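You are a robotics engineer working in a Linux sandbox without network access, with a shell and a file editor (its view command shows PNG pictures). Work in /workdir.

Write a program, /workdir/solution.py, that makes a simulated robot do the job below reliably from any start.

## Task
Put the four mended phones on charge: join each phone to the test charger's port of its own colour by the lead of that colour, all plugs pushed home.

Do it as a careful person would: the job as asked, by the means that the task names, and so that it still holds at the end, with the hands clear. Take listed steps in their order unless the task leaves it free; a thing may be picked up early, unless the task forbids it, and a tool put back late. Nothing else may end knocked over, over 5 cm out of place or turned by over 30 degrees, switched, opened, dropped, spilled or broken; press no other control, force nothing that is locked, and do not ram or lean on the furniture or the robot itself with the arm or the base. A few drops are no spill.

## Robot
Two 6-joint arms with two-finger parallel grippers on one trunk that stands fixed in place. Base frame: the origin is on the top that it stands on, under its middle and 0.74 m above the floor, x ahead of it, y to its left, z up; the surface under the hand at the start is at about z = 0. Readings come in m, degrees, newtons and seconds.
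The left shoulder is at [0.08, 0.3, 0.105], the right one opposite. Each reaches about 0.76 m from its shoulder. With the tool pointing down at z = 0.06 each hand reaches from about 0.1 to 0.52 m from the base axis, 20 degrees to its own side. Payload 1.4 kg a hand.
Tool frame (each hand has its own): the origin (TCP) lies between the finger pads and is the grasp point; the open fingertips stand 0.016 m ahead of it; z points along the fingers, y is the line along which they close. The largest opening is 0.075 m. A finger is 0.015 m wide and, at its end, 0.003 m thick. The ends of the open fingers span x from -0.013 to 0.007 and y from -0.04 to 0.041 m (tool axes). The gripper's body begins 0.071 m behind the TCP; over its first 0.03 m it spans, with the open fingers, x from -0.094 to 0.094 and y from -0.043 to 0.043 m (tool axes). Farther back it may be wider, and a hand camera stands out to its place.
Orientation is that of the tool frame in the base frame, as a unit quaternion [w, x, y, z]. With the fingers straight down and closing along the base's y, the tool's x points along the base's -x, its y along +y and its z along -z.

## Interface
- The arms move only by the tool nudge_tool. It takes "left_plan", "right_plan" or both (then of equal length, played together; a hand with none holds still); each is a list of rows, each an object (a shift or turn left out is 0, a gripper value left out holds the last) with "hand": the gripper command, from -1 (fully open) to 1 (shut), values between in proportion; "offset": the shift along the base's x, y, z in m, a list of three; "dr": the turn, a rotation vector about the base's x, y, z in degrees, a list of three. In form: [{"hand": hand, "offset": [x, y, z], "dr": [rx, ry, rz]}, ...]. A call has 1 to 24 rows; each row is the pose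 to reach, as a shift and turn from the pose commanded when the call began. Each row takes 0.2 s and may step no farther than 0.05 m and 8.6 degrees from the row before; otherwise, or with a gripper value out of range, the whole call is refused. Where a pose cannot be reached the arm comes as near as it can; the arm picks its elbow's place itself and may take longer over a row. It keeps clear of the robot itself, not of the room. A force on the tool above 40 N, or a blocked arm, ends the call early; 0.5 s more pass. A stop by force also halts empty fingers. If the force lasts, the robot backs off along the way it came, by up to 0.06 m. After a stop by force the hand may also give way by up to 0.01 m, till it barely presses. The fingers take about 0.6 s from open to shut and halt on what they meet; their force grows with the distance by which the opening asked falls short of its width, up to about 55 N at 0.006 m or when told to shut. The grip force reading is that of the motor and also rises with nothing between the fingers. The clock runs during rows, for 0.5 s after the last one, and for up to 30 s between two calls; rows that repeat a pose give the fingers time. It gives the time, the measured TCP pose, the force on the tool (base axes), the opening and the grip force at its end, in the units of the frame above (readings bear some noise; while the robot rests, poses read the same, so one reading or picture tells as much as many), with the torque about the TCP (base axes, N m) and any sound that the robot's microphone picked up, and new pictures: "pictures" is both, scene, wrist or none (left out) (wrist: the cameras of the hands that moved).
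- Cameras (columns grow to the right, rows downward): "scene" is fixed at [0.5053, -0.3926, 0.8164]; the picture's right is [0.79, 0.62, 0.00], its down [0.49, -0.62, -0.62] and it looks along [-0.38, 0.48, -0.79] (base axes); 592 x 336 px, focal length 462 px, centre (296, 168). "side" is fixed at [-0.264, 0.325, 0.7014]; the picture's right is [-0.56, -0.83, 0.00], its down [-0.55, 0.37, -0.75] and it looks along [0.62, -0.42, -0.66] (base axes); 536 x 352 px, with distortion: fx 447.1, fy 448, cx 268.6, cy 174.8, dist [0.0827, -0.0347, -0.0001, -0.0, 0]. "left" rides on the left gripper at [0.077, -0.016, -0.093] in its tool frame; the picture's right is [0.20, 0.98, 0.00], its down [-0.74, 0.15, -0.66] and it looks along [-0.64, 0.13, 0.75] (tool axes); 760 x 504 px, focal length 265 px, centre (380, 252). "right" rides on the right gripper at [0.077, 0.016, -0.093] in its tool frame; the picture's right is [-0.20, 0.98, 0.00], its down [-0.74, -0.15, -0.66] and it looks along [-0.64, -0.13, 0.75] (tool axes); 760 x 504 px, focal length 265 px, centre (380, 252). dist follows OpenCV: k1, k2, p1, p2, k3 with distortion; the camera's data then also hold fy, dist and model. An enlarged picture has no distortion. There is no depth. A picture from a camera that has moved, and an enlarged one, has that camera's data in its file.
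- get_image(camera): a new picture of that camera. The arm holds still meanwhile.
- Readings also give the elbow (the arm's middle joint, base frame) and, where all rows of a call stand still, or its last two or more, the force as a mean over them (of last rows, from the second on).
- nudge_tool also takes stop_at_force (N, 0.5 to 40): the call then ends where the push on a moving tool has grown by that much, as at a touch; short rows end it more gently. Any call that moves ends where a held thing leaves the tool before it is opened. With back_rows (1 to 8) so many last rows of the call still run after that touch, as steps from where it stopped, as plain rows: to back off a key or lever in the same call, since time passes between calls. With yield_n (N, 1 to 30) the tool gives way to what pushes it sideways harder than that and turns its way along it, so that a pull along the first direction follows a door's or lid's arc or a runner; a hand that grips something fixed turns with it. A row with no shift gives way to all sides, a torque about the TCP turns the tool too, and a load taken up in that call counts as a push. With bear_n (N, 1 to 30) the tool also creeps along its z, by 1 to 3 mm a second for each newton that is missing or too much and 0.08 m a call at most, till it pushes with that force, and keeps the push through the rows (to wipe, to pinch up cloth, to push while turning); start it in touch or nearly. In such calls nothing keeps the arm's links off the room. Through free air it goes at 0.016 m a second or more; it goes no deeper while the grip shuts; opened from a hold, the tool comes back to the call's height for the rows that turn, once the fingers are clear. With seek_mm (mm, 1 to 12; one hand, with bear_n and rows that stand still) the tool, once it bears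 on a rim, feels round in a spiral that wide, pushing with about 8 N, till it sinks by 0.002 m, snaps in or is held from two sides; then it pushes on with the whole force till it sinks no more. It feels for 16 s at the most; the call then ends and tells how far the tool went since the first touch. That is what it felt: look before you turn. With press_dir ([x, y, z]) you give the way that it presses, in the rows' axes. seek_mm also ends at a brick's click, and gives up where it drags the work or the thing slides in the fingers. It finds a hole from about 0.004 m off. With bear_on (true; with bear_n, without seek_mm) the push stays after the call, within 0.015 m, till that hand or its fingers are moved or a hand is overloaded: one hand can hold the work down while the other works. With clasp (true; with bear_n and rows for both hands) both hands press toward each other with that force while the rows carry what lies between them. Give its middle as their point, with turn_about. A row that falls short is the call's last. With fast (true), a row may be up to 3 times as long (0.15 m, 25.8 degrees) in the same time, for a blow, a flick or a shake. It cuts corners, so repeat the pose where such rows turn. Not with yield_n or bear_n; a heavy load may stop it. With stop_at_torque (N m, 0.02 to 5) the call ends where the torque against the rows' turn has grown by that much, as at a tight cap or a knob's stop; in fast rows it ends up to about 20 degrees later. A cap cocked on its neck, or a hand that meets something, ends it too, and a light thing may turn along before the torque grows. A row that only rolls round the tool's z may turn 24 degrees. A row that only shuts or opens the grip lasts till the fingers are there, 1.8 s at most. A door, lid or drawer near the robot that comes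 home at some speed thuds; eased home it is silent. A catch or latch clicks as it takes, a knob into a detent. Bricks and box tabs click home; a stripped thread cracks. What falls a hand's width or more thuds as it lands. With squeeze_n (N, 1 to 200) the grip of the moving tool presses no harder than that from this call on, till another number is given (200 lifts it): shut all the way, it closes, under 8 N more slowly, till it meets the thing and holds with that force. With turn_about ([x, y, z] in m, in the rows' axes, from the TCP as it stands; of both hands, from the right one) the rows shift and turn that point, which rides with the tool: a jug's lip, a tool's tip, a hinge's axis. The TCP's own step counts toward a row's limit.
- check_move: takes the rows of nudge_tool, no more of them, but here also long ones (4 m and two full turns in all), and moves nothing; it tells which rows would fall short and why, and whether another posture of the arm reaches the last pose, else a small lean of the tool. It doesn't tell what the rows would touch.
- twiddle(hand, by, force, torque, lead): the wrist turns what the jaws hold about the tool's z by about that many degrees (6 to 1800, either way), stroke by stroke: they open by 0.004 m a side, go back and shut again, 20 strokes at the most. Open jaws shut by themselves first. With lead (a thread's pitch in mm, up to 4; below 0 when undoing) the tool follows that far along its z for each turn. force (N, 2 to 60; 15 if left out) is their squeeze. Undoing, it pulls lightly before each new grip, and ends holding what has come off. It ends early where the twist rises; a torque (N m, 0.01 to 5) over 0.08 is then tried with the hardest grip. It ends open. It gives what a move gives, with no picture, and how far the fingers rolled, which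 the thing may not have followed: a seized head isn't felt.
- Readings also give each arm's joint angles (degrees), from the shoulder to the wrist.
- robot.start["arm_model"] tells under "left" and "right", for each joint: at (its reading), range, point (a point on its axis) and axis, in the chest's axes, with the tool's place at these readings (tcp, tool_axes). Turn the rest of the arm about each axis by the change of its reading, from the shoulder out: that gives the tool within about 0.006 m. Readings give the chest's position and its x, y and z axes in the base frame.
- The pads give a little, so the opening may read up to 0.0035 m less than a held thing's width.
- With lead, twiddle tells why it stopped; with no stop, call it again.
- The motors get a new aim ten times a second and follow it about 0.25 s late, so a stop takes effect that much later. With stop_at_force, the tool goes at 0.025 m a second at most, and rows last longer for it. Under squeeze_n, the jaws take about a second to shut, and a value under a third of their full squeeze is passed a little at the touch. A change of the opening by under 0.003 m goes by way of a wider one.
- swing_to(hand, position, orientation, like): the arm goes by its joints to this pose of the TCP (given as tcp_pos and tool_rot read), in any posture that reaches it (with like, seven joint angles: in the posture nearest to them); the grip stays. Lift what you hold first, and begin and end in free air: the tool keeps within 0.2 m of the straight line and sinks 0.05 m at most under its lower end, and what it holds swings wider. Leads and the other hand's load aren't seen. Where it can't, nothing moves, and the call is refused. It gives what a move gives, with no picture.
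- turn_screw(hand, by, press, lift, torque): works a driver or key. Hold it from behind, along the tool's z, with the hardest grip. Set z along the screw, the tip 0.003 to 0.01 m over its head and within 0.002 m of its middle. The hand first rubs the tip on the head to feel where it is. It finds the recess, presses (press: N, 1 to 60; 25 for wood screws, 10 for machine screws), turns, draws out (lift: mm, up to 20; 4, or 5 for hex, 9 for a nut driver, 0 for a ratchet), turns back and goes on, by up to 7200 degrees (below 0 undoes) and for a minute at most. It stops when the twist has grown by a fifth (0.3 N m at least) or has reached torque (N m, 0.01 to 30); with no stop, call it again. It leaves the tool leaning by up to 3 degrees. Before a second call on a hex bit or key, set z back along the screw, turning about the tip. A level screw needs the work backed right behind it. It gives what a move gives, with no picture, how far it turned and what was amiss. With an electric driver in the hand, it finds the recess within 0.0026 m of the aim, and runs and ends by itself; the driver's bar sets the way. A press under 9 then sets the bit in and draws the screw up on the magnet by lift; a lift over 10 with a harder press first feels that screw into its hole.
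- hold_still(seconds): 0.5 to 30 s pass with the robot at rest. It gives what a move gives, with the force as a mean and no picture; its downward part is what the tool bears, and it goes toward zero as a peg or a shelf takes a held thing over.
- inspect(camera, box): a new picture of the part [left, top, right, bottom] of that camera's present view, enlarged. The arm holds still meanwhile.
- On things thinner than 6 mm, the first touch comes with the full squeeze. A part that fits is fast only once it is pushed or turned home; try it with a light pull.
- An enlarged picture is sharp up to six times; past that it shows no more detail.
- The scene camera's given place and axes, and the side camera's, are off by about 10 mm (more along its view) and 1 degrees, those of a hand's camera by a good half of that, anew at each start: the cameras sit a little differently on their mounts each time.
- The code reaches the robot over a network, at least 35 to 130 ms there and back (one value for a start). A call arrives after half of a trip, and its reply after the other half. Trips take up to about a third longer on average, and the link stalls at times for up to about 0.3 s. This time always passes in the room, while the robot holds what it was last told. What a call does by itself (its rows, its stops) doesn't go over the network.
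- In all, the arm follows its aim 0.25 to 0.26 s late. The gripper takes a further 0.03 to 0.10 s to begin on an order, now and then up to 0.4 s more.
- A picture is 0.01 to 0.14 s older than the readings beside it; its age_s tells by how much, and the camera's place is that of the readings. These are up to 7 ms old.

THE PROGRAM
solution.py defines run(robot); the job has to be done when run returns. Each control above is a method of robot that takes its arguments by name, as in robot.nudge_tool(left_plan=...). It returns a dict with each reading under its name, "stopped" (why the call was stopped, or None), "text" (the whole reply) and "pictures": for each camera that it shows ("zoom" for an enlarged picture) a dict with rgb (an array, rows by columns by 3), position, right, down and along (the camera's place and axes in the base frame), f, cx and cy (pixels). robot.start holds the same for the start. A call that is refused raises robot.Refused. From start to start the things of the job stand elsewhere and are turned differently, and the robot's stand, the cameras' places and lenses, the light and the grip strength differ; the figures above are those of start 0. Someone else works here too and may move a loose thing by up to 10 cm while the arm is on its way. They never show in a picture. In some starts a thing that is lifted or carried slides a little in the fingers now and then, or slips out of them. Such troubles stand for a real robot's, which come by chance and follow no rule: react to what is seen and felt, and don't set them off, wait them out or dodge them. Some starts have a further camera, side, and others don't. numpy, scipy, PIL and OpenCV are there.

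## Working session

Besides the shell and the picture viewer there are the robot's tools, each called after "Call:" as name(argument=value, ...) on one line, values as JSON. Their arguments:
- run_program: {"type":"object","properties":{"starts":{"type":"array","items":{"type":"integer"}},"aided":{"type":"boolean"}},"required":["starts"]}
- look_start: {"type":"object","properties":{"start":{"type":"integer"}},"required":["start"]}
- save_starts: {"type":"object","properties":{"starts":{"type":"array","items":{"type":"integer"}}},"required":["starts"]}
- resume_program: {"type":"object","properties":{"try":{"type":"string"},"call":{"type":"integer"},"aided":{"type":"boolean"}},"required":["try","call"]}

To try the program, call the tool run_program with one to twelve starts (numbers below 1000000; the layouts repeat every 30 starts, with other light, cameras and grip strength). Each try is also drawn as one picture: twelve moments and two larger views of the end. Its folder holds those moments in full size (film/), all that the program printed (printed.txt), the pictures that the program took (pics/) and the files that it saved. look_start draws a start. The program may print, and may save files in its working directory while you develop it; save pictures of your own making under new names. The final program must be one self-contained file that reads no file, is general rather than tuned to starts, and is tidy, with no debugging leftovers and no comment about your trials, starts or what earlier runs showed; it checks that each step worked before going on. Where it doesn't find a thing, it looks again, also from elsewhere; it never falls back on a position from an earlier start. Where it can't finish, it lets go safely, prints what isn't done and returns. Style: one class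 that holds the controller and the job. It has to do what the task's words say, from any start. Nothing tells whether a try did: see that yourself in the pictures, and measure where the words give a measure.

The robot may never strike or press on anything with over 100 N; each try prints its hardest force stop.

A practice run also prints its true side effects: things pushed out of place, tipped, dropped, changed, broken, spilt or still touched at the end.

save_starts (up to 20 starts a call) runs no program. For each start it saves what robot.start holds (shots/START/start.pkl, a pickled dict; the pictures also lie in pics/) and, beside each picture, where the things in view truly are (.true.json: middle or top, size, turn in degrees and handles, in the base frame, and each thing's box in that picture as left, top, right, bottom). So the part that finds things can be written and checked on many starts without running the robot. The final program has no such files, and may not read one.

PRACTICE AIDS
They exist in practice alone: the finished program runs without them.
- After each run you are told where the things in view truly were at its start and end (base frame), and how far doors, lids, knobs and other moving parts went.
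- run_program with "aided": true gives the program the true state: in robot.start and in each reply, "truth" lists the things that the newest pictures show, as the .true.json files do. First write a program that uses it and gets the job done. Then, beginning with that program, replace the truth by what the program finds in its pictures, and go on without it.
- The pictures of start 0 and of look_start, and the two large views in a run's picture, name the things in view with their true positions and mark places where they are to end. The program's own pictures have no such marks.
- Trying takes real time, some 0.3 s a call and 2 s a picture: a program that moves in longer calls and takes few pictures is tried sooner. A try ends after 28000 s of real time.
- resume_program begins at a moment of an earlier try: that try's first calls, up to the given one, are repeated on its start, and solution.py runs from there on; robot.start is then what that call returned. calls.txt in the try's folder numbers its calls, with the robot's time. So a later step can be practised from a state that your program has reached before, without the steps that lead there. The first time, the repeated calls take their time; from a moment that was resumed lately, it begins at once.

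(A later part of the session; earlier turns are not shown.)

```bash
cd /workdir && sed -n 620,1200p solution.py
```

```text
    cell, half = 0.0001, SLOT[kind][0] / 2 + 0.005
    y, z = np.meshgrid(np.arange(-half, half, cell), np.arange(0.009, -0.006, -cell))
    share = sample(colour_map(pic, colour), project(pic, apply(port, np.stack([0 * y, y, z], -1))))
    labels = cv2.connectedComponents(broad(share < 0.35, 3))[1]
    return np.isin(labels, np.r_[0, labels[0], labels[:, 0], labels[:, -1]], invert=True).sum() * cell ** 2

def find_fingertips(pic):
    """Pixels of the two finger ends in a close picture of the open hand, or None."""
    dark = finger_mask(pic)
    mask = cv2.morphologyEx(dark[:-len(dark) // 6].astype(np.uint8), cv2.MORPH_OPEN, np.ones((5, 5), np.uint8))
    count, labels, stats, _ = cv2.connectedComponentsWithStats(mask)
    rooted = [k for k in range(1, count) if stats[k, 1] + stats[k, 3] == mask.shape[0] and stats[k, 4] > 600]
    rows, columns = np.nonzero(np.isin(labels, rooted))
    tips = []
    for half in (columns < mask.shape[1] / 2, columns >= mask.shape[1] / 2):
        if not half.any() or rows[half].min() < 5:
            return None
        top = rows[half].min()
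        end = half & (rows < top + 0.007 * pic["f"])
        if np.ptp(columns[end]) > 0.04 * pic["f"]:
            return None
        tips.append([columns[end].mean(), top + 0.001 * pic["f"]])
    return np.array(tips)


class Trouble(Exception):
    """A step did not work."""


class Blocked(Trouble):
    """An arm did not get where it was sent."""


class PhoneCharging:
    """The controller of both arms, and the job."""

    def __init__(self, robot):
        self.robot = robot
        self.reading = robot.start
        self.arms = {hand: self.new_arm(hand) for hand in HANDS}
        self.ports = {}
        self.sightings = []
        self.plugs = {}
        self.done = set()
        self.grips = {}  # how each plug was held when it snapped in: (held, pose of the tool)
        self.scores = {}  # of the plugs that were seen since the last move
        self.cables = {colour: np.zeros((0, 2)) for colour in COLOURS}
        self.crossings = []
        self.tugged = {colour: [] for colour in COLOURS}  # where the fingers did not get hold of a cable
        self.traced = set()  # the leads whose bend was seen since the last move
        self.sides = {}
        self.spans = {}
        self.reach = {}
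        self.barred = []  # (hand, pose of a plug) where that hand did not get to
        self.setbacks = Counter()
        self.snags = Counter()  # signs that a plug cannot be picked up where it lies
        self.shifts = Counter()
        self.searched = False
        self.goal = None  # the lead that the last move made way for
        self.held = None
        self.snapped = False
        self.row = level([0.42, 0, PORT_HEIGHT], 0)

    # ------------------------------------------------------------ the arms

    def new_arm(self, hand):
        start = self.robot.start
        model = start["arm_model"][hand]
        chest = frame(start["chest position"], np.array(start["chest axes"]).T)
        chain = {"home": np.radians(model["at"])[JOINTS],
                 "axes": unit(np.array(model["axis"])[JOINTS] @ chest[:3, :3].T),
                 "points": apply(chest, np.array(model["point"])[JOINTS]),
                 "tool": chest @ frame(model["tcp"], square_up(np.array(model["tool_axes"]).T))}
        pic = start["pictures"][hand]
        mount = inv(chain["tool"]) @ self.read_camera(pic)
        lens = {"f": pic["f"], "cx": pic["cx"], "cy": pic["cy"], "size": np.array(pic["rgb"].shape[1::-1])}
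        return {"chain": chain, "range": np.radians(model["range"])[JOINTS], "side": 1 if hand == "left" else -1,
                "q": chain["home"].copy(), "aim": chain["home"].copy(), "edges": np.array([-DEADBAND, DEADBAND]),
                "parked": True, "lens": lens, "read_mount": mount, "mount": mount.copy(), "error": np.zeros(9)}

    @staticmethod
    def read_camera(pic):
        return frame(pic["position"], square_up(np.array([pic["right"], pic["down"], pic["along"]]).T))

    def take(self, reply):
        """Keep a reply's readings; the joint angles are sharpened by the finer reading of the tool."""
        self.reading = reply
        self.snapped |= "snap" in reply["text"]
        for hand, arm in self.arms.items():
            coarse = np.radians(reply[hand + "_joint angles"])[JOINTS]
            pose, jac = forward(arm["chain"], coarse, True)
            turn = rotvec(quaternion_matrix(reply[hand + "_tool_rot"]) @ pose[:3, :3].T)
            error = np.r_[np.array(reply[hand + "_tcp_pos"]) - pose[:3, 3], turn]
            weight = np.array([14.0] * 3 + [1.0] * 3)
            system = np.vstack([jac * weight[:, None], np.eye(6)])
            arm["q"] = coarse + np.linalg.lstsq(system, np.r_[error * weight, np.zeros(6)], rcond=None)[0]
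        return reply

    def tool(self, hand, q=None, error=None):
        """Best estimate of the tool's true pose."""
        arm = self.arms[hand]
        q, error = arm["q"] if q is None else q, arm["error"] if error is None else error
        return forward(arm["chain"], q + error[:6]) @ frame(error[6:])

    def solve(self, hand, pose, near=None, margin=2.5):
        """Joint readings at which the tool truly has this pose, or None."""
        arm = self.arms[hand]
        near = arm["q"] if near is None else near
        q = inverse(arm["chain"], pose @ frame(-arm["error"][6:]), near + arm["error"][:6])
        if q is None:
            return None
        q = q - arm["error"][:6]
        low, high = (arm["range"] + np.radians([margin, -margin])).T
        lean = np.sin(np.radians(margin) - q[1]) * np.array([np.cos(q[0]), np.sin(q[0])])
        shoulder = arm["chain"]["points"][0, :2]
        points = apply(forward(arm["chain"], q), [arm["mount"][:3, 3], [0, 0, 0]])
        room = cdist(points[:, :2], [[0, 0], shoulder, shoulder * [1, -1]])
        room[:, 1] = np.hypot(room[:, 1], np.maximum(points[:, 2] - SHOULDER_HEIGHT, 0))
        return q if np.r_[q > low, q < high, lean < LEAN].all() and (room > ROOM + 0.002 * margin).all() else None

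    def can_reach(self, hand, *poses):
        """Whether a hand gets to the poses, with something to spare."""
        return all(self.solve(hand, pose, self.seed(hand, pose), margin=4.0) is not None for pose in poses)

    def seed(self, hand, pose):
        """Rough joint angles for a pose, to start the search from."""
        arm = self.arms[hand]
        offset = pose[:3, 3] - arm["chain"]["points"][0]
        bearing = np.arctan2(offset[1], offset[0])
        yaw = np.arctan2(-pose[0, 1], pose[1, 1])
        return np.array([-arm["side"] * bearing, 0.3, 1.7, 0.9, np.pi / 2, arm["side"] * (yaw - bearing)])

    def send(self, hand, aims, **options):
        """Command joint aims, one to a row."""
        arm = self.arms[hand]
        grip = options.pop("grip", None)
        steps, last = [], arm["aim"]
        for aim in aims:
            distance, angle = gap(forward(arm["chain"], aim), forward(arm["chain"], last))
            count = int(max(1, np.ceil(distance / 0.045), np.ceil(angle / 7.5)))
            steps += [last + (aim - last) * (k + 1) / count for k in range(count)]
            last = aim
        for first in range(0, len(steps), 24):
            origin, rows = forward(arm["chain"], arm["aim"]), []
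            for aim in steps[first:first + 24]:
                pose = forward(arm["chain"], aim)
                rows.append({"offset": (pose[:3, 3] - origin[:3, 3]).tolist(),
                             "dr": np.degrees(rotvec(pose[:3, :3] @ origin[:3, :3].T)).tolist()})
                if grip is not None:
                    rows[-1]["hand"] = float(grip)
            try:
                reply = self.take(self.robot.nudge_tool(**{hand + "_plan": rows}, **options))
            except self.robot.Refused as refusal:
                raise Trouble(f"a move of the {hand} arm was refused: {refusal}") from None
            arm["aim"] = aim
            if reply["stopped"] or "out of reach" in reply["text"]:
                arm["aim"] = arm["q"].copy()
                raise Blocked(f"the {hand} arm did not get through its move")
        return reply

    def follow(self, hand, path, learn=True, loads=None, **options):
        """Lead the joints along a path. Each aim runs ahead of its joint by its friction, and by loads if given."""
        arm = self.arms[hand]
        loads = np.zeros((len(path), 6)) if loads is None else loads
        middle, half = arm["edges"].mean(0), (arm["edges"][1] - arm["edges"][0]) / 2
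        start, lead = arm["q"], arm["aim"] - arm["q"]
        marks = [start] + list(path)
        aims, way = [], np.zeros(6)
        for k in range(len(path)):
            ahead = marks[min(k + 3, len(path))] - marks[k]
            way = np.clip(way + ahead / np.radians(0.06), -1, 1) if k == 0 or len(path) - k > 2 else way
            if k == 0:
                aims += [start + lead + (middle + half * way - lead) * share for share in (0.5, 0.85)]
            aims.append(path[k] + middle + half * way + loads[k])
        reply = self.send(hand, aims + [aims[-1]], **options)
        if learn:
            miss = np.clip(path[-1] - arm["q"], -0.01, 0.01) * (np.abs(way) == 1)
            arm["edges"] += miss * np.array([np.where(way < 0, 0.5, 0.15), np.where(way > 0, 0.5, 0.15)])
        return reply

    def plan(self, hand, poses, step=0.03, turn=6.0, least=1):
        """Joint path along straight lines through true tool poses, or None. High up it skirts the trunk."""
        marks, last, path = [], self.tool(hand), [self.arms[hand]["q"]]
        for pose in poses:
            distance, angle = gap(last, pose)
            count = int(max(least, np.ceil(distance / step - 1e-6), np.ceil(angle / turn - 1e-3)))
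            marks += [between(last, pose, (k + 1) / count) for k in range(count)]
            last = pose
        for mark in marks:
            free = mark is not marks[-1] and mark[2, 3] > CARRY_HEIGHT - 0.005
            tries = (self.solve(hand, frame([ahead, 0, 0]) @ mark, path[-1], margin=1.5)
                     for ahead in np.arange(0, 0.08 if free else 0.001, 0.005))
            path.append(next((q for q in tries if q is not None), None))
            if path[-1] is None:
                return None
        return path[1:]

    def go(self, hand, *poses, step=0.03, turn=6.0, least=1, **options):
        path = self.plan(hand, poses, step, turn, least)
        if path is None:
            raise Blocked(f"the {hand} arm cannot reach")
        return self.follow(hand, path, **options)

    def withdraw(self, hand, height=TRAVEL_HEIGHT):
        """Lift a low hand, close to the ports also away from them; at the end of its reach, from the shoulder."""
        arm, tool = self.arms[hand], self.tool(hand)
        if tool[2, 3] > height - 0.012:
            return
        back = frame([-np.interp(self.depth(tool), [0.05, 0.1], [0.008, 0]), 0, 0]) @ tool
        path = self.plan(hand, [raised(back, min(height, tool[2, 3] + 0.02)), raised(back, height)], step=0.01)
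        if path is None:
            step = np.eye(6)[1] * (height - tool[2, 3]) / forward(arm["chain"], arm["q"], True)[1][2, 1]
            step[2] = -0.1 * (arm["q"][1] < 0)
            path = [arm["q"] + step * share for share in (0.2, 0.4, 0.7, 1.0)]
        self.follow(hand, path, learn=False)

    def travel(self, hand, pose, **options):
        """Take a hand to a pose by way of a height that clears the bench; the other hand makes room first."""
        arm, other = self.arms[hand], HANDS[hand == "left"]
        if not self.arms[other]["parked"]:
            self.park(other)
        arm["parked"] = False
        self.withdraw(hand)
        up, over = raised(self.tool(hand), TRAVEL_HEIGHT), raised(pose, TRAVEL_HEIGHT)
        end = self.solve(hand, over, self.seed(hand, over))
        if self.plan(hand, [up, over]) is None and end is not None:
            path = (self.plan(hand, [up]) or [arm["q"]])
            self.follow(hand, path + list(np.linspace(path[-1], end, 12)[1:]), **options)
            up = over
        return self.go(hand, up, over, pose, **options)

    def open_to(self, hand, width):
        arm = self.arms[hand]
        return self.send(hand, [arm["aim"]] * 3, grip=1 - 2 * width / FULL_OPENING)

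    # ------------------------------------------------------------ the cameras

    def look(self, hand, point=None, zoom=1.0):
        """A picture from a hand's camera; with a point (camera frame), an enlarged one around it."""
        arm = self.arms[hand]
        if point is None:
            pic = dict(self.robot.get_image(camera=hand)["pictures"][hand])
        else:
            size = arm["lens"]["size"]
            corner = np.clip(project(arm["lens"], point) - size / zoom / 2, 0, size - size / zoom)
            box = [int(round(value)) for value in np.r_[corner, corner + size / zoom]]
            pic = dict(self.robot.inspect(camera=hand, box=box)["pictures"]["zoom"])
        q = inverse(arm["chain"], self.read_camera(pic) @ inv(arm["read_mount"]), arm["q"])
        pic.update(hand=hand, q=arm["q"] if q is None else q)
        pic["pose"] = self.camera(hand, pic["q"])
        return pic

    def camera(self, hand, q=None, error=None):
        return self.tool(hand, q, error) @ self.arms[hand]["mount"]

    def look_at(self, hand, place, zoom):
        return self.look(hand, apply(inv(self.camera(hand)), place), zoom)

    def take_view(self, hand, pose):
        """Take the open hand to a pose to look from; tells whether it got there."""
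        if self.can_reach(hand, pose):
            with suppress(Trouble):
                self.travel(hand, pose, grip=-1)
                return True
        return False

    def find_own_fingers(self, hand):
        """Tie the camera to the fingers by where it sees their open ends, the same in two views."""
        arm, places = self.arms[hand], []
        for x, y, yaw in ((0.25, 0.22, 0), (0.24, 0.14, 0), (0.25, 0.05, -20), (0.22, 0.10, 15), (0.28, 0.0, -45),
                          (0.27, 0.18, -30), (0.21, 0.2, -10)):
            pose = frame([x, y * arm["side"], TRAVEL_HEIGHT], hand_axes(np.radians(yaw * arm["side"]), 0))
            if not self.take_view(hand, pose):
                continue
            pic = self.look(hand, apply(inv(arm["read_mount"]), TIP), 3.0)
            tips = find_fingertips(pic)
            if tips is None:
                continue
            sight = rays(pic, tips) @ arm["mount"][:3, :3].T
            span = np.array([0, self.reading[hand + "_grip_width"] + 2 * TIP_INSET, 0])
            ends = sight * np.linalg.lstsq(np.c_[-sight[0], sight[1]], span, rcond=None)[0][:, None]
            place = TIP - ends.mean(0)
            alike = [other for other in places if np.linalg.norm(other - place) < 0.001]
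            if alike:
                arm["mount"][:3, 3] = (place + alike[0]) / 2
                return
            if np.linalg.norm(ends[1] - ends[0] - span) < 0.003:
                places.append(place)
< truncated lines 289-303 >
...], upright)
            if same[0] != same[1] or abs((pic["pose"] @ guess)[2, 3] - PORT_HEIGHT) > 0.04:
                continue
            fit = fit_port(pic, colour, kind, guess, 0.02, turn=5.0)
            if fit and fit["share"] > 0.7:
                ports[colour, kind] = fit["pose"]
        return ports

    def spot_ports(self, pic):
        """Note the ports that a picture shows; a port that is empty is not done."""
        for name, pose in self.ports_in(pic).items():
            self.sightings.append((pic["hand"], pic["q"], name, pose))
            self.ports.setdefault(name, pic["pose"] @ pose)
            self.done.discard(name)

    def calibrate(self):
        """Fit the places of the ports and the errors of both arms to all sightings of ports."""
        names = sorted(self.ports)

        def unpack(x):
            row = level([x[18], 0, PORT_HEIGHT], x[19])
            return row, {name: row @ frame(x[20 + 3 * k:23 + 3 * k]) for k, name in enumerate(names)}

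        def misfit(x):
            ports, cameras, out = unpack(x)[1], {}, []
            for hand, q, name, seen in self.sightings:
                key = hand, q.tobytes()
                if key not in cameras:
                    cameras[key] = inv(self.camera(hand, q, x[:9] if hand == "left" else x[9:18]))
                expected = cameras[key] @ ports[name]
                off, sight = seen[:3, 3] - expected[:3, 3], unit(seen[:3, 3])
                out += [(off - 0.6 * (off @ sight) * sight) / 0.0012,
                        rotvec(seen[:3, :3] @ expected[:3, :3].T) / np.radians(1.5)]
            out = np.concatenate(out)
            return np.r_[np.sign(out) * 2 * np.sqrt(np.log1p(out ** 2 / 4)), x / spread]

        spread = np.r_[([0.035] * 6 + [0.003] * 3) * 2, 10, 1, [0.001, 10, 0.001] * len(names)]
        ahead = np.median([port[0, 3] for port in self.ports.values()])
        guess = np.r_[self.arms["left"]["error"], self.arms["right"]["error"], ahead, heading(self.row),
                      np.ravel([[0, self.ports[name][1, 3], 0] for name in names])]
        x = least_squares(misfit, guess, x_scale=np.minimum(spread, 0.03), method="lm", max_nfev=1500).x
        self.arms["left"]["error"], self.arms["right"]["error"] = x[:9], x[9:18]
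        self.row, self.ports = unpack(x)

    def park(self, hand):
        side = self.arms[hand]["side"]
        self.travel(hand, frame([0.37, 0.30 * side, 0.13], hand_axes(0, 10)))
        self.arms[hand]["parked"] = True

    def middle(self):
        """Pose of the middle of the charger's face."""
        across = [port[1, 3] for name, port in self.ports.items() if name[1] == "wide"]
        y = np.mean(across) if across else 0.0
        return frame([self.row[0, 3] - y * np.tan(heading(self.row)), y, PORT_HEIGHT], self.row[:3, :3])

    def view_row(self, hand, back, across, height, yaw, tilt):
        """Look for ports from a place given from the charger; across and yaw count towards the hand's own side."""
        side, middle = self.arms[hand]["side"], self.middle()
        y = side * np.clip(side * middle[1, 3] + across, -0.03, 0.33)
        pose = frame([middle[0, 3] - back, y, height], hand_axes(np.radians(yaw * side), tilt))
        if not self.take_view(hand, pose):
            return
        camera = self.camera(hand)[:3, 3]
        for turn in (-22, 22):
            y = camera[1] + (middle[0, 3] - camera[0]) * np.tan(np.radians(yaw * side + turn))
            self.spot_ports(self.look_at(hand, [middle[0, 3], y, PORT_HEIGHT], 3.0))
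        if self.ports:
            self.row[0, 3] = np.median([port[0, 3] for port in self.ports.values()])

    def survey(self):
        """Find the eight ports, and learn each arm's errors from them."""
        for hand in HANDS:
            self.find_own_fingers(hand)
            for view in ((0.08, 0.06, 0.10, 0, 25), (0.06, -0.03, 0.09, 20, 30), (0.07, 0.15, 0.09, -30, 25),
                         (0.05, 0.19, 0.09, 0, 25)):
                self.view_row(hand, *view)
        for back, hand, across in product((0.09, 0.04), HANDS[::-1], (0.28, 0.22, 0.12, 0.0)):
            if len(self.ports) < len(COLOURS) * len(KINDS):
                self.view_row(hand, back, across, 0.08, 0, 25)
        if len(self.ports) < len(COLOURS) * len(KINDS):
            raise Trouble("not all ports can be seen")
        self.calibrate()

    # ------------------------------------------------------------ finding the plugs

    def fixtures(self, pic):
        """Mask of the charger, the phones and the plugs that sit in them."""
        mask = np.zeros(pic["rgb"].shape[:2], np.uint8)
        for name, port in self.ports.items():
            boxes = [([0.075, 0, 0.002], [0.080, 0.042, 0.014]) if name[1] == "narrow"
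                     else ([0.04, 0, 0.003], [0.044, 0.022, 0.020])]
            if name in self.done:
                boxes.append(([-0.014, 0, 0], [0.018, 0.013, 0.007]))
            for centre, half in boxes:
                corners = apply(inv(pic["pose"]) @ port, centre + CORNERS * half)
                if (corners[:, 2] > 0.01).all():
                    cv2.fillConvexPoly(mask, cv2.convexHull(project(pic, corners).astype(np.int32)), 1)
        return mask > 0

    def spot_plugs(self, pic):
        """Note the cables and the loose plugs that a picture shows."""
        camera, hidden = inv(pic["pose"]), self.fixtures(pic)
        seen, masks = table_view(pic, hidden | (broad(finger_mask(pic), 13) > 0))
        inner = cv2.erode(seen.astype(np.uint8), np.ones((21, 21), np.uint8))
        self.crossings = [crossing for crossing in self.crossings if not inner[cells_of(crossing[2])]]
        self.crossings += find_crossings(masks)
        turns = [camera[:3, :3] @ rot([0, 0, yaw]) for yaw in np.radians(np.arange(0, 360, 9))]
        for colour, mask in masks.items():
            points = TABLE[::2, ::2, :2][mask[::2, ::2] > 0]
            self.cables[colour] = np.vstack([self.cables[colour][~seen[cells_of(self.cables[colour])]], points])
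            kinds = [kind for kind in KINDS if (colour, kind) not in self.done]
            cover = hidden | other_colours(pic, colour)
            matches = [match_plug(pic, colour, apply(camera, place), turns, kinds, hidden=cover)
                       for place in (thick_patches(mask) if kinds else [])]
            found = {}
            for score, kind, pose in sorted(matches, key=lambda match: -match[0]):
                pose = pic["pose"] @ pose
                if score > 0.62 and kind not in found and all(gap(pose, other)[0] > 0.018 for other in found.values()):
                    found[kind] = pose
                    self.note_plug((colour, kind), pose, score - 0.5 * gap(pose, pic["pose"])[0])

    def note_plug(self, name, pose, score):
        """Keep the best sighting of a plug since the last move; of two names for one thing the better one wins."""
        partner = partner_of(name)
        twin = partner in self.plugs and gap(self.plugs[partner], pose)[0] < 0.012
        if score > max(self.scores.get(name, 0), twin * self.scores.get(partner, 0)):
            self.plugs[name] = level([*pose[:2, 3], BODY[name[1]][2] / 2], heading(pose))
            self.scores[name] = score
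            if twin:
                self.forget(partner)

    def forget(self, name):
        self.plugs.pop(name, None)
        self.scores.pop(name, None)

    def overlook(self, hand, x, y, least_tilt=0):
        """Look down on the table round a place; with the fingers leaning back the view reaches nearer to the trunk."""
        side = self.arms[hand]["side"]
        place = [np.clip(x, 0.20, self.row[0, 3] - 0.06), side * np.clip(side * y, -0.03, 0.30)]
        for tilt, height in product(range(least_tilt, 21, 10), (0.10, 0.085)):
            pose = frame([*place, height], hand_axes(0, tilt))
            if self.take_view(hand, pose):
                self.spot_plugs(self.look(hand))
                return

    def looker(self, y):
        """The hand to look at a place with: the one at work, if it gets there."""
        active = [hand for hand, arm in self.arms.items() if not arm["parked"] and arm["side"] * y > -0.08]
        return active[0] if active else HANDS[int(y < 0)]

    def look_for(self, name, hand=None):
        """Look at a plug's last place, and forget the plug if it is not there."""
        x, y = self.plugs[name][:2, 3]
        self.overlook(hand or self.looker(y), x - 0.01, y)
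        if name not in self.scores:
            self.forget(name)

    def trace(self, colour):
        """Look at the bend of a lead, for other leads that lie on it."""
        self.traced.add(colour)
        shape = self.shape(colour)
        x, y = shape[len(shape) // 2]
        self.overlook(self.looker(y), x + 0.07, y, least_tilt=-20)

    def find_missing(self):
        """Look all over the table for plugs whose place is not known."""
        middle = self.middle()
        for back, y in ((0.10, -0.20), (0.10, -0.06), (0.10, 0.08), (0.10, 0.22), (0.19, 0.22), (0.19, 0.08),
                        (0.19, -0.06), (0.19, -0.20), (0.10, -0.32), (0.06, -0.13), (0.06, 0.0), (0.06, 0.15),
                        (0.10, 0.34)):
            if self.searched or len(self.plugs) + len(self.done) == len(self.ports):
                return
            self.overlook(self.looker(middle[1, 3] + y), middle[0, 3] - back, middle[1, 3] + y)
        self.searched = True

    # ------------------------------------------------------------ handling a plug

    def measure_plug(self, hand, name, plug, zoom, slack, touching=False):
        """A close look at a plug that lies near this pose; gives its pose.

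        With the fingertips touching the table, they tell how far off the plug is, unless its outline speaks against it.
        """
        colour, kind = name
        pic = self.look_at(hand, plug[:3, 3], zoom)
        guess, cover = inv(pic["pose"]) @ plug, other_colours(pic, colour)

        def fit(seed, depth=0.003, roll=3, nod=1, weight=1.0):
            found = fit_plug(pic, colour, kind, seed, [0.005, 0.005, depth, roll, nod, 8], hidden=cover)
            return (found["share"] * weight, found["pose"]) if found else (0.0, seed)

        turns = [guess[:3, :3] @ rot([0, 0, yaw]) for yaw in np.radians(np.arange(-16, 17, 4))]
        score, _, pose = match_plug(pic, colour, guess[:3, 3], turns, [kind], slack, cover)
        fits = [fit(pose)]
        if fits[0][0] < 0.6:
            fits += [fit(guess), fit(pose, 0.005, 20, 8, 0.8)]
        share, pose = max(fits, key=lambda item: item[0])
        if touching:
            camera, middle = pic["pose"][2, 3], apply(self.tool(hand), TIP)[2] + BODY[kind][2] / 2
            down = frame(pose[:3, 3] * (camera - middle) / (camera - (pic["pose"] @ pose)[2, 3]), pose[:3, :3])
            fits.append(fit(down, 0.0002, weight=1.15))
        share, pose = max(fits, key=lambda item: item[0])
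        if share < 0.25 or score + share < 0.85:
            raise Trouble("the plug is not where it was")
        self.check_fork(pic, name, pic["pose"] @ pose)
        return unrolled(pic["pose"] @ pose)

    def check_fork(self, pic, name, plug):
        """Make sure that no lead that is plugged in passes where the fingers close round a thing at this pose."""
        grid = np.array(list(product(np.arange(-0.035, 0.010, 0.002), np.arange(-0.018, 0.019, 0.002), [0])))
        pixels = project(pic, apply(inv(pic["pose"]) @ plug, grid))
        pixels = pixels[in_picture(pic, pixels)]
        for colour in set(self.seated()) - {name[0]}:
            count = (sample(colour_map(pic, colour), pixels) > 0.6).sum()
            if count > 6:
                self.snags[name] += 1
                raise Trouble("another lead is between the fingers")

    def sink(self, hand, place):
        """How far below the table to aim, so that the fingertips just bear on it."""
        reach = np.linalg.norm(place[:2, 3] - self.arms[hand]["chain"]["points"][0, :2])
        return np.interp(reach, [0.2, 0.32], [0.0015, 0.004])

    def lower(self, hand, pose, sink):
        """Bring the fingertips straight down on to the table, once they stand right over their place."""
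        hover = frame([0, 0, 0.014]) @ pose
        for _ in range(3):
            self.go(hand, frame([0, 0, 0.008]) @ hover, hover, step=0.004)
            if np.linalg.norm((self.tool(hand) - hover)[:2, 3]) < 0.0022:
                break
        self.go(hand, frame([0, 0, -sink]) @ pose, step=0.004, learn=False)

    def pick(self, name, hand, tilt):
        """Grip a plug across its body, with the fingertips on the table, and lift it."""
        arm, kind, plug = self.arms[hand], name[1], self.plugs[name]
        grip = grip_pose(kind, tilt)
        sink = self.sink(hand, plug)
        self.travel(hand, frame([0, 0, 0.03]) @ plug @ grip, grip=1 - 2 * (BODY[kind][1] + 0.013) / FULL_OPENING)
        plug = self.measure_plug(hand, name, plug, 3.5, 0.018)
        for attempt in range(3):
            if not self.can_reach(hand, raised(plug @ grip, CARRY_HEIGHT)):
                plug = level(plug[:3, 3], heading(plug))
            self.lower(hand, plug @ grip, sink)
            plug = self.measure_plug(hand, name, plug, 4.5, 0.008, touching=True)
            off = apply(inv(plug) @ self.tool(hand), TIP) - apply(grip, TIP)
            if -0.003 - 0.001 * attempt < off[0] < 0.003 and abs(off[1]) < 0.004 + 0.0007 * attempt and off[2] < 0.0025:
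                break
            if off[2] > 0.007 or attempt == 2:
                raise Trouble("the fingers do not get round the plug")
            sink += min(sink, 0.003) * (off[2] > 0.0025)
        held = inv(self.tool(hand)) @ plug
        held = frame(held[:3, 3] * [1, 0, 1], rot([0, np.arctan2(held[0, 2], held[0, 0]), 0]))
        self.held = {"hand": hand, "name": name, "pose": held}
        self.disturb(name[0])
        with suppress(Trouble):
            self.send(hand, [arm["aim"]] * 3, grip=1)
        self.check_grip()
        self.withdraw(hand, CARRY_HEIGHT)
        self.snags[name] = 0

    def disturb(self, colour):
        """Forget how the cable of a lead lay."""
        self.cables[colour], self.tugged[colour] = np.zeros((0, 2)), []
        self.crossings = [crossing for crossing in self.crossings if colour not in crossing[:2]]
        self.searched = False

    def check_grip(self):
        width = self.reading[self.held["hand"] + "_grip_width"]
        if not -0.0032 < width - BODY[self.held["name"][1]][1] < 0.0008:
            raise Trouble("the plug is not in the fingers as it should be")

    def nose(self):
        """Pose of the tip of the held plug."""
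        return self.tool(self.held["hand"]) @ self.held["pose"] @ nose_of(self.held["name"][1])

    def tool_for(self, pose, offset=(0, 0, 0)):
        """The tool's pose that puts the held plug's tip at an offset from a pose."""
        return pose @ frame(offset) @ inv(self.held["pose"] @ nose_of(self.held["name"][1]))

    def track_held(self, pic):
```

```bash
cd /workdir && sed -n 1200,1790p solution.py
```

```text
    def track_held(self, pic):
        """Follow a small slip of the plug in the fingers, as far as it shows across the line of sight."""
        mount = self.arms[pic["hand"]]["mount"]
        guess = inv(mount) @ self.held["pose"]
        fit = fit_plug(pic, *self.held["name"], guess, [0.002, 0.0001, 0.001, 0.1, 3, 0.1], ends_only=True)
        slip = fit and fit["pose"][:3, 3] - guess[:3, 3]
        slip = fit and slip - (slip @ unit(guess[:3, 3])) * unit(guess[:3, 3])
        if fit and fit["share"] > 0.1:
            if np.linalg.norm(slip) > 0.0035:
                raise Trouble("the plug has slipped in the fingers")
            self.held["pose"] = mount @ frame(slip) @ guess

    def carry(self, *poses):
        """Take the held plug over the other leads; the poses are the tool's."""
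        hand = self.held["hand"]
        stops = [self.tool(hand), *poses]
        arches = [self.span(colour) for colour in self.seated() if self.is_crossed(colour)]
        over = [stops[0]] + [between(a, b, share) for a, b in zip(stops, stops[1:]) for share in (0.25, 0.5, 0.75, 1)]
        for k, pose in enumerate(over):
            room = min([outside(pose, arch) for arch in arches], default=1.0)
            over[k] = raised(pose, np.interp(room, [0.04, 0.07], [TRAVEL_HEIGHT, CARRY_HEIGHT]))
        self.go(hand, *over, poses[-1], step=0.018, turn=4.0)
        self.check_grip()

    def let_go(self):
        """Open the fingers a little and draw them up."""
        hand, (_, kind) = self.held["hand"], self.held["name"]
        self.held = None
        self.open_to(hand, BODY[kind][1] + 0.010)
        self.withdraw(hand)

    def put_down(self, place, shove=np.zeros(3)):
        """Lay the held plug on the table at a pose; going beyond that first shoves the rest of the lead along."""
        hand, name = self.held["hand"], self.held["name"]
        pose = frame([0, 0, BODY[name[1]][2] / 2 - place[2, 3]]) @ place @ inv(self.held["pose"])
        aside = apply(inv(self.middle()), place[:3, 3])[1]
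        across = np.clip(aside + shove[1], -BENCH, BENCH) - aside if shove[1] else 0.0
        beyond = [raised(frame([shove[0] * share, across, 0]) @ pose, CARRY_HEIGHT) for share in (1, 0.5, 0)]
        self.carry(*[via for via in beyond if self.can_reach(hand, via)][:1], frame([0, 0, 0.015]) @ pose)
        with suppress(Trouble):
            self.go(hand, pose, step=0.005, learn=False)
        self.plugs[name] = place
        self.let_go()

    def tug(self, name):
        """Drag a plug that cannot be picked up into the open, by its own cable."""
        hold, goal, hand, tilt = self.plan_tug(name)
        grip, plug = grip_pose("wide", tilt), self.plugs[name]
        self.tugged[name[0]].append(hold[:2, 3])
        self.travel(hand, frame([0, 0, 0.03]) @ hold @ grip, grip=1 - 2 * 0.022 / FULL_OPENING)
        self.lower(hand, hold @ grip, self.sink(hand, hold))
        pic = self.look_at(hand, hold[:3, 3], 3.5)
        self.check_fork(pic, name, hold @ frame([0.008, 0, 0]))
        across = apply(inv(self.arms[hand]["mount"]), TIP + np.linspace([0, -0.009, -0.002], [0, 0.009, -0.002], 19))
        if sample(colour_map(pic, name[0]), project(pic, across)).max() < 0.5:
            raise Trouble("the cable is not between the fingers")
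        self.disturb(name[0])
        try:
            self.send(hand, [self.arms[hand]["aim"]] * 3, grip=1)
            if self.reading[hand + "_grip_width"] > 0.004:
                raise Trouble("the fingers hold more than the cable")
            lift = frame([0, 0, 0.006])
            self.go(hand, lift @ hold @ grip, lift @ goal @ grip, step=0.008, turn=4.0, learn=False)
            self.plugs[name] = trailed(plug, hold, goal)
        finally:
            self.open_to(hand, 0.016)
        self.withdraw(hand)

    # ------------------------------------------------------------ plugging in

    def view_port(self, first):
        """With the plug beside its port, measure the port, beginning at the given view; gives its pose."""
        hand, name = self.held["hand"], self.held["name"]
        arm, port, seen = self.arms[hand], self.ports[name], []
        aside = arm["side"] * (BODY[name[1]][1] / 2 + 0.020)
        views = [[-0.030, aside, 0.016], [-0.028, aside * 1.3, 0.026], [-0.030, -aside * 1.4, 0.020]]
        for offset in np.roll(views, -first, 0):
            if not self.can_reach(hand, self.tool_for(port, offset)):
                continue
            self.carry(self.tool_for(port, offset))
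            pic = self.look_at(hand, port[:3, 3], 6)
            cover = body_outline(pic, inv(arm["mount"]) @ self.held["pose"], name[1], tip=True)
            found = match_port(pic, *name, inv(pic["pose"]) @ port, cover, 0.009)
            fit = found and fit_port(pic, *name, found[0], 0.006, reach=0.001)
            pose = fit["pose"] if fit and fit["share"] > 0.65 else self.ports_in(pic).get(name)
            if pose is not None:
                place = (pic["pose"] @ pose)[:3, 3]
                seen.append((abs((place - port[:3, 3]) @ port[:3, 0] - 0.0034), frame(place, port[:3, :3])))
                if seen[-1][0] < 0.0065:
                    break
        if not seen:
            raise Trouble("the port cannot be seen")
        return min(seen, key=lambda view: view[0])[1]

    def sight(self, port, pic, reach):
        """Correct a port's place by what shows of it between the fingers, ahead of the held plug."""
        name = self.held["name"]
        cover = body_outline(pic, inv(self.arms[pic["hand"]]["mount"]) @ self.held["pose"], name[1], tip=True)
        found = match_port(pic, *name, inv(pic["pose"]) @ port, cover, reach)
        if found and found[1] > 0.009:
            port = pic["pose"] @ found[0]
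        return port

    def line_up(self, port, offset):
        """Bring the plug's tip on to the line of sight through its port.

        An error in depth does no harm along that line. Gives the port's corrected pose and the line's direction.
        """
        hand = self.held["hand"]
        way = port[:3, :3].T @ (self.nose()[:3, 3] - self.camera(hand)[:3, 3])
        way /= way[0]
        gate = offset - 0.005 * way
        height = max(0.0, (inv(port) @ self.nose())[2, 3] - 0.002)
        self.go(hand, self.tool_for(port, [-0.026, 0, height]), self.tool_for(port, [-0.024, gate[1], 0]),
                self.tool_for(port, [-0.018, gate[1], 0]), step=0.003)
        pic = self.look_at(hand, apply(self.nose(), [-0.008, 0, 0]), 6)
        self.track_held(pic)
        port = self.sight(port, pic, 0.004)
        self.go(hand, self.tool_for(port, [-0.012, gate[1], 0.0005]), step=0.0015)
        port = self.sight(port, self.look_at(hand, apply(self.nose(), [-0.008, 0, 0]), 6), 0.002)
        for attempt in range(4):
            self.go(hand, self.tool_for(port, gate - 0.007 * way), self.tool_for(port, gate), step=0.0015)
            miss = (inv(port) @ self.nose())[:3, 3] - gate
            if np.linalg.norm(miss - miss[0] * way) < 0.0008 + 0.0002 * attempt:
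                break
        return port, way

    def push_home(self, port, offset, way, regardless):
        """Lead the tip on to the port and, unless it has dropped below it, push."""
        touch = offset + 0.004 * way
        self.go(self.held["hand"], self.tool_for(port, touch), step=0.001, learn=False)
        if regardless or (inv(port) @ self.nose())[2, 3] > -0.0023:
            self.push(port @ frame(touch * [0, 1, 1]))

    def push(self, port):
        """Bear on the held plug till it snaps in, and ease off.

        A phone that stands forward of its stop slides back first; the push follows it.
        """
        hand, kind = self.held["hand"], self.held["name"][1]
        arm, end = self.arms[hand], SHELL[kind] + 0.002
        path = self.plan(hand, [self.tool_for(port, [end, 0, 0])], least=10)
        if path is None:
            raise Blocked(f"the {hand} arm cannot reach")
        pose, jac = forward(arm["chain"], path[-1], True)
        lever = pose[:3, :3] @ (self.held["pose"] @ nose_of(kind))[:3, 3]
        per_newton = jac.T @ np.r_[port[:3, 0], np.cross(lever, port[:3, 0])] / STIFFNESS
        per_metre = np.linalg.solve(jac, np.r_[port[:3, 0], 0, 0, 0])
        force = PUSH
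        with suppress(Trouble):
            loads = np.outer(np.linspace(0, 1, len(path)) ** 1.5 * force, per_newton)
            self.follow(hand, path, learn=False, loads=loads)
            for harder in (4.0, 0.0):
                slide = np.clip((inv(port) @ self.nose())[0, 3] - end - 0.003, 0, 0.014) * (kind == "narrow")
                if self.snapped or not (harder or slide > 0.003):
                    break
                force, end = force + harder, end + slide
                more = harder * per_newton + slide * per_metre
                self.send(hand, [arm["aim"] + more * share for share in (0.2, 0.4, 0.6, 0.8, 1, 1)])
        rest = arm["q"] - 0.00012 * force * per_metre + arm["edges"].mean(0)
        self.send(hand, [arm["aim"] + (rest - arm["aim"]) * share for share in (0.3, 0.6, 0.85, 1)])

    def insert(self):
        """Put the held plug into its port and let go of it."""
        hand, name = self.held["hand"], self.held["name"]
        port, self.snapped = None, False
        for attempt, (y, z) in enumerate(((0.4, 1.7), (1.3, 1.9), (0.3, 0.3), (-0.8, 1.7), (0.6, 3.2))):
            if port is None:
                port = self.view_port(attempt and 1 + attempt // 2)
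            offset = np.array([0, y * self.arms[hand]["side"], z]) / 1000
            port, way = self.line_up(port, offset)
            self.push_home(port, offset, way, attempt > 2)
            if self.snapped:
                self.done.add(name)
                self.forget(name)
                self.grips[name] = self.held, self.tool(hand)
                self.let_go()
                return
            ahead = (inv(port) @ self.nose())[0, 3]
            back = frame(-max(ahead + 0.008, 0.012) * port[:3, 0])
            self.go(hand, back @ self.tool(hand), step=0.002, learn=False)
            self.check_grip()
            if attempt == 2 or abs(ahead - 0.002) > 0.006:
                port = None
        raise Trouble("the plug does not go in")

    def is_loose(self, name):
        """Look closely at a plug's port, for a rim that shows round the plug; a port that is empty is not done."""
        hand, port = self.grips[name][0]["hand"], self.ports[name]
        for back, tilt in ((0.015, 12), (0.04, 25)):
            if self.take_view(hand, frame([port[0, 3] - back, port[1, 3], 0.085], hand_axes(0, tilt))):
                pic = self.look_at(hand, port[:3, 3], 6)
                self.spot_ports(pic)
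                return name in self.done and bare_area(pic, *name, inv(pic["pose"]) @ port) > BARE_AREA
        return False

    def push_again(self, name):
        """Grip a plug in its port where it was let go, and push it home once more."""
        (held, tool), kind = self.grips[name], name[1]
        hand, behind = held["hand"], frame([-0.008, 0, 0]) @ tool
        opening = BODY["wide"][1] + 0.013
        self.travel(hand, frame([0, 0, 0.03]) @ behind, grip=1 - 2 * opening / FULL_OPENING)
        self.lower(hand, behind, 0.0)
        self.go(hand, frame([-0.003, 0, 0]) @ tool, step=0.002, learn=False)
        self.held, self.snapped = held, False
        try:
            self.send(hand, [self.arms[hand]["aim"]] * 3, grip=1)
            self.check_grip()
            self.push(frame(self.nose()[:3, 3], self.row[:3, :3]) @ frame([0.001 - SHELL[kind], 0, 0]))
        finally:
            self.let_go()

    # ------------------------------------------------------------ choosing the next move

    def seat(self, name):
        """Pose of a plug that is pushed home."""
        return self.ports[name] @ frame([-BODY[name[1]][0] / 2, 0, 0])

    def takers(self, plug, tilt):
        """The hands that can grip a plug at this pose with their fingers leaning so."""
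        key = tilt, plug.round(3).tobytes()
        if key not in self.reach:
            grip = plug @ grip_pose("wide", tilt)
            clear = tilt == TILT or self.depth(plug) > 0.045 - tilt / 1000
            self.reach[key] = [hand for hand in HANDS
                               if clear and self.can_reach(hand, grip, raised(grip, TRAVEL_HEIGHT))]
        barred = [hand for hand, place in self.barred if gap(plug, place)[0] < 0.02]
        return [hand for hand in self.reach[key] if hand not in barred]

    def grip_for(self, name, plug, place=None):
        """The hand and the tilt to take a plug from this pose to a place, or else into its port; or None."""
        tilts = [TILT] if place is None else [TILT, TILT / 2, 0]
        place = frame([0.015, 0, 0]) @ self.seat(name) if place is None else place
        y = (plug[1, 3] + 2 * place[1, 3]) / 3
        grips = sorted(product(HANDS, tilts), key=lambda grip: -self.arms[grip[0]]["side"] * y - 0.008 * grip[1])
        return next(((hand, tilt) for hand, tilt in grips
                     if hand in self.takers(plug, tilt) and hand in self.takers(place, tilt)), None)

    def side_of(self, name):
        """Whether a plug lay to the left (1) or right (-1) of its partner at first; its cable is untwisted so."""
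        wide, narrow = (self.plugs.get((name[0], kind)) for kind in KINDS)
        if name[0] not in self.sides and wide is not None and narrow is not None:
            self.sides[name[0]] = np.sign(apply(inv(wide), narrow[:3, 3])[1])
        return self.sides.get(name[0], 0) * (1 if name[1] == "narrow" else -1)

    def depth(self, plug):
        """How far a plug lies from the row of ports."""
        return -apply(inv(self.row), plug[:3, 3])[0]

    def span(self, colour):
        """Plan view of a lead once it is plugged in."""
        if colour not in self.spans:
            self.spans[colour] = lead_shape(*(self.seat((colour, kind)) for kind in KINDS))
        return self.spans[colour]

    def is_opposite(self, colour, other):
        """Whether a lead's narrow plug lay on the side that faces away from the phone of the given other colour."""
        across = self.ports[other, "narrow"][1, 3] - self.ports[colour, "wide"][1, 3]
        return self.side_of((colour, "narrow")) * across < 0

    def is_crossed(self, colour):
        """Whether a lead's narrow plug has to be carried over its own cable, which then sweeps the table."""
        return self.is_opposite(colour, colour)

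    def overlaps(self, upper, lower):
        """The places where one lead lies on another."""
        return [place for *pair, place in self.crossings if pair == [upper, lower]]

    def headroom(self, colour, name, plug):
        """How far a lead, once plugged in, stays from a plug at this pose, and from where its partner tows it."""
        poses = [plug]
        if name[1] == "narrow" and partner_of(name) not in self.done:
            poses.append(towed(plug, self.seat(partner_of(name)), self.side_of(name)))
        return min(outside(pose, self.span(colour)) for pose in poses) + 1.0 * (self.depth(plug) > SIDING - 0.02)
< truncated lines 275-319 >
...NG - np.mean([self.depth(plug) for plug in self.ends(colour).values()])
        return self.shape(colour) - [max(back, 0.0), 0]

    def bother(self, colour):
        """How hard it is to lay a lead aside."""
        others, lane = [other for other in self.loose() if other != colour], self.lane(colour)
        wide, narrow = (level([*end, 0.004], 0) for end in lane[[0, -1]])
        return (1.0 + 1.5 * any(self.overlaps(other, colour) for other in others)
                + 1.5 * any(cdist(lane, self.shape(other)).min() < 0.01 for other in others)
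                + 1.0 * (not self.takers(wide, TILT)) + 1.2 * (not self.takers(wide, 0) or not self.takers(narrow, 0)))

    def lead_order(self):
        """The order of the loose leads that needs the fewest and the easiest moves out of the way."""
        colours = self.loose()
        bother = {colour: self.bother(colour) for colour in colours}
        blocking = [pair for pair in permutations(colours, 2) if self.blocks(*pair)]

        def cost(order):
            total = 2.0 * (self.goal in order[1:])
            for k, colour in enumerate(order):
                total += bother[colour] * any((colour, other) in blocking for other in order[:k])
                total += 5.0 * self.is_crossed(colour) * sum(not self.is_opposite(colour, other) for other in order[:k])
                total += k * (20.0 * ((colour, "wide") in self.done) - 0.3 * self.setbacks[colour, "wide"])
            return total

        return min(permutations(colours), key=cost)

    def berths(self, colour):
        """The ways to lay the loose plugs of a lead side by side, facing the ports: each is {name: pose}."""
        middle, sides = self.middle(), {name: self.side_of(name) for name in self.ends(colour)}
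        return [{name: middle @ frame([-depth, (k + 2 * side) * SPREAD / 4, 0.004 - PORT_HEIGHT])
                 for name, side in sides.items()}
                for depth in (0.075, 0.11, 0.16, SIDING, SIDING + 0.02) for k in range(-14, 15)]

    def rate_berth(self, colour, berth, earlier, obstacles, is_next):
        """What speaks against a berth: the way there, the leads to be plugged in before it and those that lie about."""
        first, now, then = next(iter(berth)), self.shape(colour), self.shape(colour, berth)
        neighbours = np.reshape([plug[:2, 3] for name, plug in self.plugs.items() if name[0] != colour], (-1, 2))
        cost = sum((weight if is_next else 0.5) * (not self.grip_for(first, frame([-spare, 0, 0]) @ berth[first]))
                   for spare, weight in ((0.0, 9.0), (0.018, 3.0)))
        cost += (9.0 if is_next else 1.0) * self.overtakes(berth)
        if partner_of(first) in self.done:
            cost += 12.0 * (gap(berth[first], self.seat(partner_of(first)))[0] > TETHER)
        for name, place in berth.items():
            way = place[:2, 3] - self.plugs[name][:2, 3]
            cost += np.abs(way) @ [2.0, 5.0] + 8.0 * (not self.grip_for(name, place, place))
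            cost += sum(np.interp(self.headroom(other, name, place), [0.034, 0.036, 0.08], [weight, 0.8, 0])
                        for other, weight in earlier.items())
            cost += np.interp(room_round(place, neighbours, (-0.025, 0, 0.025)), [0.024, 0.036], [4.0, 0])
        for points, weight in obstacles:
            cost += np.interp(cdist(then, points).min(), [0.008, 0.04], [weight, 0])
            cost += np.interp(cdist((now + then) / 2, points).min(), [0.004, 0.02], [weight / 3, 0])
        return cost

    def first_step(self, name, berth, others):
        """Where to take one plug on the way to a berth, without passing its partner; and what speaks against it.

        The partner slides along on the table, and must not catch on the others.
        """
        place, partner = berth[name], partner_of(name)
        if partner not in berth:
            return place, 0.0
        side, start = self.side_of(name), self.plugs[partner][:2, 3]
        cost = 4.0 * (cdist(np.linspace(start, berth[partner][:2, 3], 12), others).min(initial=1.0) < 0.01)
        short = 0.035 - side * (place[1, 3] - start[1])
        if short > 0 and side * (place[1, 3] - self.plugs[name][1, 3]) < 0:
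            place = frame([0, side * short, 0]) @ place
            cost += 2.5 + 2.0 * (room_round(place, others) < 0.015)
        return place, cost

    def lay_aside(self, colour, order, aside):
        """The best move that takes a lead out of the way: (cost, name of the plug to carry, berth), or None."""
        ahead = order[:order.index(colour)]
        earlier = {other: 10.0 if other not in ahead[1:] else 3.0 for other in ahead + tuple(self.seated())}
        obstacles = [(np.array([[0.03, 0.0]] + [arm["chain"]["points"][0, :2] for arm in self.arms.values()]), 0.7)]
        others = np.zeros((0, 2))
        for other in set(order) - {colour}:
            weight = 4.0 if other in ahead or self.overlaps(colour, other) else 2.0
            obstacles += [(np.vstack([self.shape(other), self.cables[other]]), weight)]
            others = np.vstack([others, obstacles[-1][0]])
            obstacles += [(self.lane(other), 1.5)] * (other in aside)
        handicaps = {name: min(self.setbacks[name], 3) + 1.5 * max(self.shifts[name] - 1, 0)
                     + 5.0 * any(self.crowds(other, name) for other in COLOURS) for name in self.ends(colour)}
        moves = []
        for berth in self.berths(colour):
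            cost = self.rate_berth(colour, berth, earlier, obstacles, aside == order[:1])
            for name in berth:
                place, extra = self.first_step(name, berth, others)
                way = gap(place, self.plugs[name])[0]
                if way > 0.025 and self.grip_for(name, self.plugs[name], place):
                    moves.append((cost + extra + handicaps[name] - min(way, 0.1), name, {**berth, name: place}))
        return min(moves, key=lambda move: move[0], default=None)

    def plan_tug(self, name):
        """Where to take a plug's cable and where to drag it to: (pose, pose, hand, tilt)."""
        plug, partner = self.plugs[name], partner_of(name)
        spans = [self.span(colour) for colour in self.seated()]
        others = np.vstack([points for colour, points in self.cables.items() if colour != name[0]] + spans
                           + [pose[:2, 3] for key, pose in self.plugs.items() if key != name])
        own = self.cables[name[0]]
        line = cable_behind(plug, own)
        strand = own[cdist(own, [pose[:2, 3] for pose in [plug, plug @ frame([-0.02, 0, 0])] + line]).min(1) > 0.014]
        hazards = np.vstack([others, strand] + self.tugged[name[0]])
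        holds = [hold @ level([0, 0, 0], turn) for hold in line[1:12] for turn in (0, np.pi)]
        holds = [hold for hold in holds if self.grip_for(name, hold, hold)]
        if not holds:
            raise Trouble("the cable cannot be got at")
        hold = max(holds, key=lambda hold: min(room_round(hold, hazards), 0.03) - 0.1 * gap(hold, plug)[0])
        moves = []
        for x, y, share in product(np.arange(-0.09, 0.1, 0.03), np.arange(-0.09, 0.1, 0.03), (0, 0.4)):
            goal = level(hold[:3, 3] + [x, y, 0], heading(hold) - share * heading(plug))
            then, grip = trailed(plug, hold, goal), self.grip_for(name, hold, goal)
            on_bench = self.depth(then) > 0.06 and abs(goal[1, 3] - self.middle()[1, 3]) < BENCH
            if grip and on_bench and np.hypot(x, y) > 0.035:
                cost = np.interp(room_round(then, others, np.arange(-0.04, 0.02, 0.01)), [0.015, 0.05], [6, 0])
                cost += 6.0 * any(outside(then, span) < 0 for span in spans) + 15 * np.hypot(x, y)
                cost += 2.0 * (not self.grip_for(name, then)) + 4.0 * (not self.grip_for(name, then, then))
                if partner in self.done:
                    seat = self.seat(partner)
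                    limit = max(CABLE_LENGTH - 0.025 - gap(hold, plug)[0], gap(hold, seat)[0] + 0.01)
                    strain = max(gap(goal, seat)[0] - limit, gap(then, seat)[0] - TETHER)
                    cost += (strain > 0) * (15.0 + 500 * strain)
                moves.append((cost, (hold, goal, *grip)))
        if not moves:
            raise Trouble("there is no room to drag the plug to")
        return min(moves, key=lambda move: move[0])[1]

    def unhook(self, colours):
        """Where two leads each lie on the other: the move that undoes their front crossing, or None.

        The plug of the one that is on top there goes back over it, into the loop of the other.
        """
        choices = [(self.way_to(name, place) + min(self.way_to(key, place) for key in self.ends(lower)), name, lower)
                   for upper, lower in permutations(colours, 2) for place in self.overlaps(upper, lower)
                   for name in self.ends(upper)]
        _, name, lower = min(choices)
        shape = self.shape(lower)
        place = level([*(shape[4] + shape[-5]) / 2, 0.004], heading(self.plugs[name]))
        return (name, {name: place}) if self.grip_for(name, self.plugs[name], place) else None

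    def next_move(self):
        """The next move: (name of a plug, berth for its lead or None to plug it in)."""
        order = self.lead_order()
        name = next(iter(self.ends(order[0])))
        movable = [colour for colour in order
                   if sum(self.shifts[colour, kind] for kind in KINDS) < (9 if colour == name[0] else 5)]
        aside = [colour for colour in movable if colour != name[0] and self.blocks(colour, name[0])]
        awkward = not self.grip_for(name, self.plugs[name]) or self.overtakes(self.ends(name[0]))
        if not aside and name[0] in movable and awkward:
            aside = [name[0]]
        for upper in movable * 2:
            if upper not in aside and any(self.overlaps(upper, lower) for lower in aside):
                aside.append(upper)
        free = [colour for colour in aside if not any(self.overlaps(upper, colour) for upper in aside)]
        if aside and not free:
            move = self.unhook(aside)
            if move:
                return move
        moves = [move for move in (self.lay_aside(colour, order, aside) for colour in free or aside) if move]
        return min(moves, key=lambda move: move[0])[1:] if moves else (name, None)

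    # ------------------------------------------------------------ the job

    def make(self, name, berth):
        """Plug a plug in, or take it to its lead's berth; one that cannot be picked up is dragged into the open."""
        plug, place, partner = self.plugs[name], berth and berth[name], partner_of(name)
        grip = self.snags[name] < 2 and self.grip_for(name, plug, place)
        try:
            if not grip:
                self.snags[name] = 0
                self.setbacks[name] += 1
                self.tug(name)
                return
            self.snags[name] += 1
            self.pick(name, *grip)
            if berth:
                lag = berth[partner][:3, 3] - self.plugs[partner][:3, 3] if partner in berth else np.zeros(3)
                shove = unit(lag) * GIVE * (np.linalg.norm(lag) > 0.025)
                self.put_down(place, shove * [1, shove[1] * self.side_of(name) > 0, 0])
                self.shifts[name] += 1
            else:
                self.insert()
        except Trouble as trouble:
            self.setbacks[name] += 1
            if isinstance(trouble, Blocked) and grip and (berth or not self.held):
                self.barred.append((grip[0], place if self.held else plug))
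            self.put_back()
        finally:
            self.scores.clear()
            self.traced.clear()

    def put_back(self):
        """Lay a held plug back where it was picked up, or just let go if it is no longer held properly."""
        with suppress(Trouble):
            if self.held:
                self.check_grip()
                self.put_down(self.plugs[self.held["name"]])
        with suppress(Trouble):
            if self.held:
                self.let_go()

    def choose(self):
        """The next move, once the plugs that it depends on have been seen afresh; None if no loose plug is found."""
        for _ in range(14):
            self.find_missing()
            if not self.plugs:
                return None
            name, berth = self.next_move()
            opening = name[1] == "wide" and not berth
            stale = [key for key in (self.plugs if opening else self.ends(name[0])) if key not in self.scores]
            if stale:
                self.look_for(min(stale, key=lambda key: self.arms[self.looker(self.plugs[key][1, 3])]["parked"]))
            elif (opening or berth) and name[0] not in self.traced and len(self.loose()) > 1:
                self.trace(name[0])
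            else:
                break
        return (name, berth) if name in self.plugs else None

    def check_plugs(self):
        """Look at every plug in its port and push those that have worked loose, till none is left."""
        for _ in range(4):
            names = sorted(self.done, key=lambda name: -self.ports[name][1, 3])
            loose = [name for name in names if self.is_loose(name)]
            if not loose:
                return
            for name in loose:
                with suppress(Trouble):
                    self.push_again(name)
        self.done -= {name for name in loose if self.is_loose(name)}

    def work(self):
        """Look, choose a move and make it, till all plugs are in and a last look finds them home."""
        for _ in range(MOST_MOVES):
            if len(self.done) == len(self.ports):
                self.check_plugs()
                if len(self.done) == len(self.ports):
                    return
            move = self.choose()
            if move is None:
                raise Trouble("no loose plug can be found")
            if self.setbacks[move[0]] > MOST_SETBACKS:
                raise Trouble("too many attempts have failed")
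            self.goal = self.lead_order()[0]
            self.make(*move)
            for name in (move[0], partner_of(move[0])):
                if name in self.plugs and name not in self.scores:
                    self.look_for(name)

    def run(self):
        """Do the job, leave both hands empty and clear, and tell what is not done."""
        try:
            self.survey()
            self.work()
        except (Trouble, self.robot.Refused) as trouble:
            print(f"Stopped: {trouble}.")
        finally:
            self.put_back()
            for hand, arm in self.arms.items():
                if not arm["parked"]:
                    with suppress(Trouble):
                        self.park(hand)
        missing = [f"{kind} {colour}" for colour, kind in product(COLOURS, KINDS) if (colour, kind) not in self.done]
        print("Not plugged in: " + ", ".join(missing) + "." if missing else "All four phones are on charge.")


def run(robot):
    PhoneCharging(robot).run()
```

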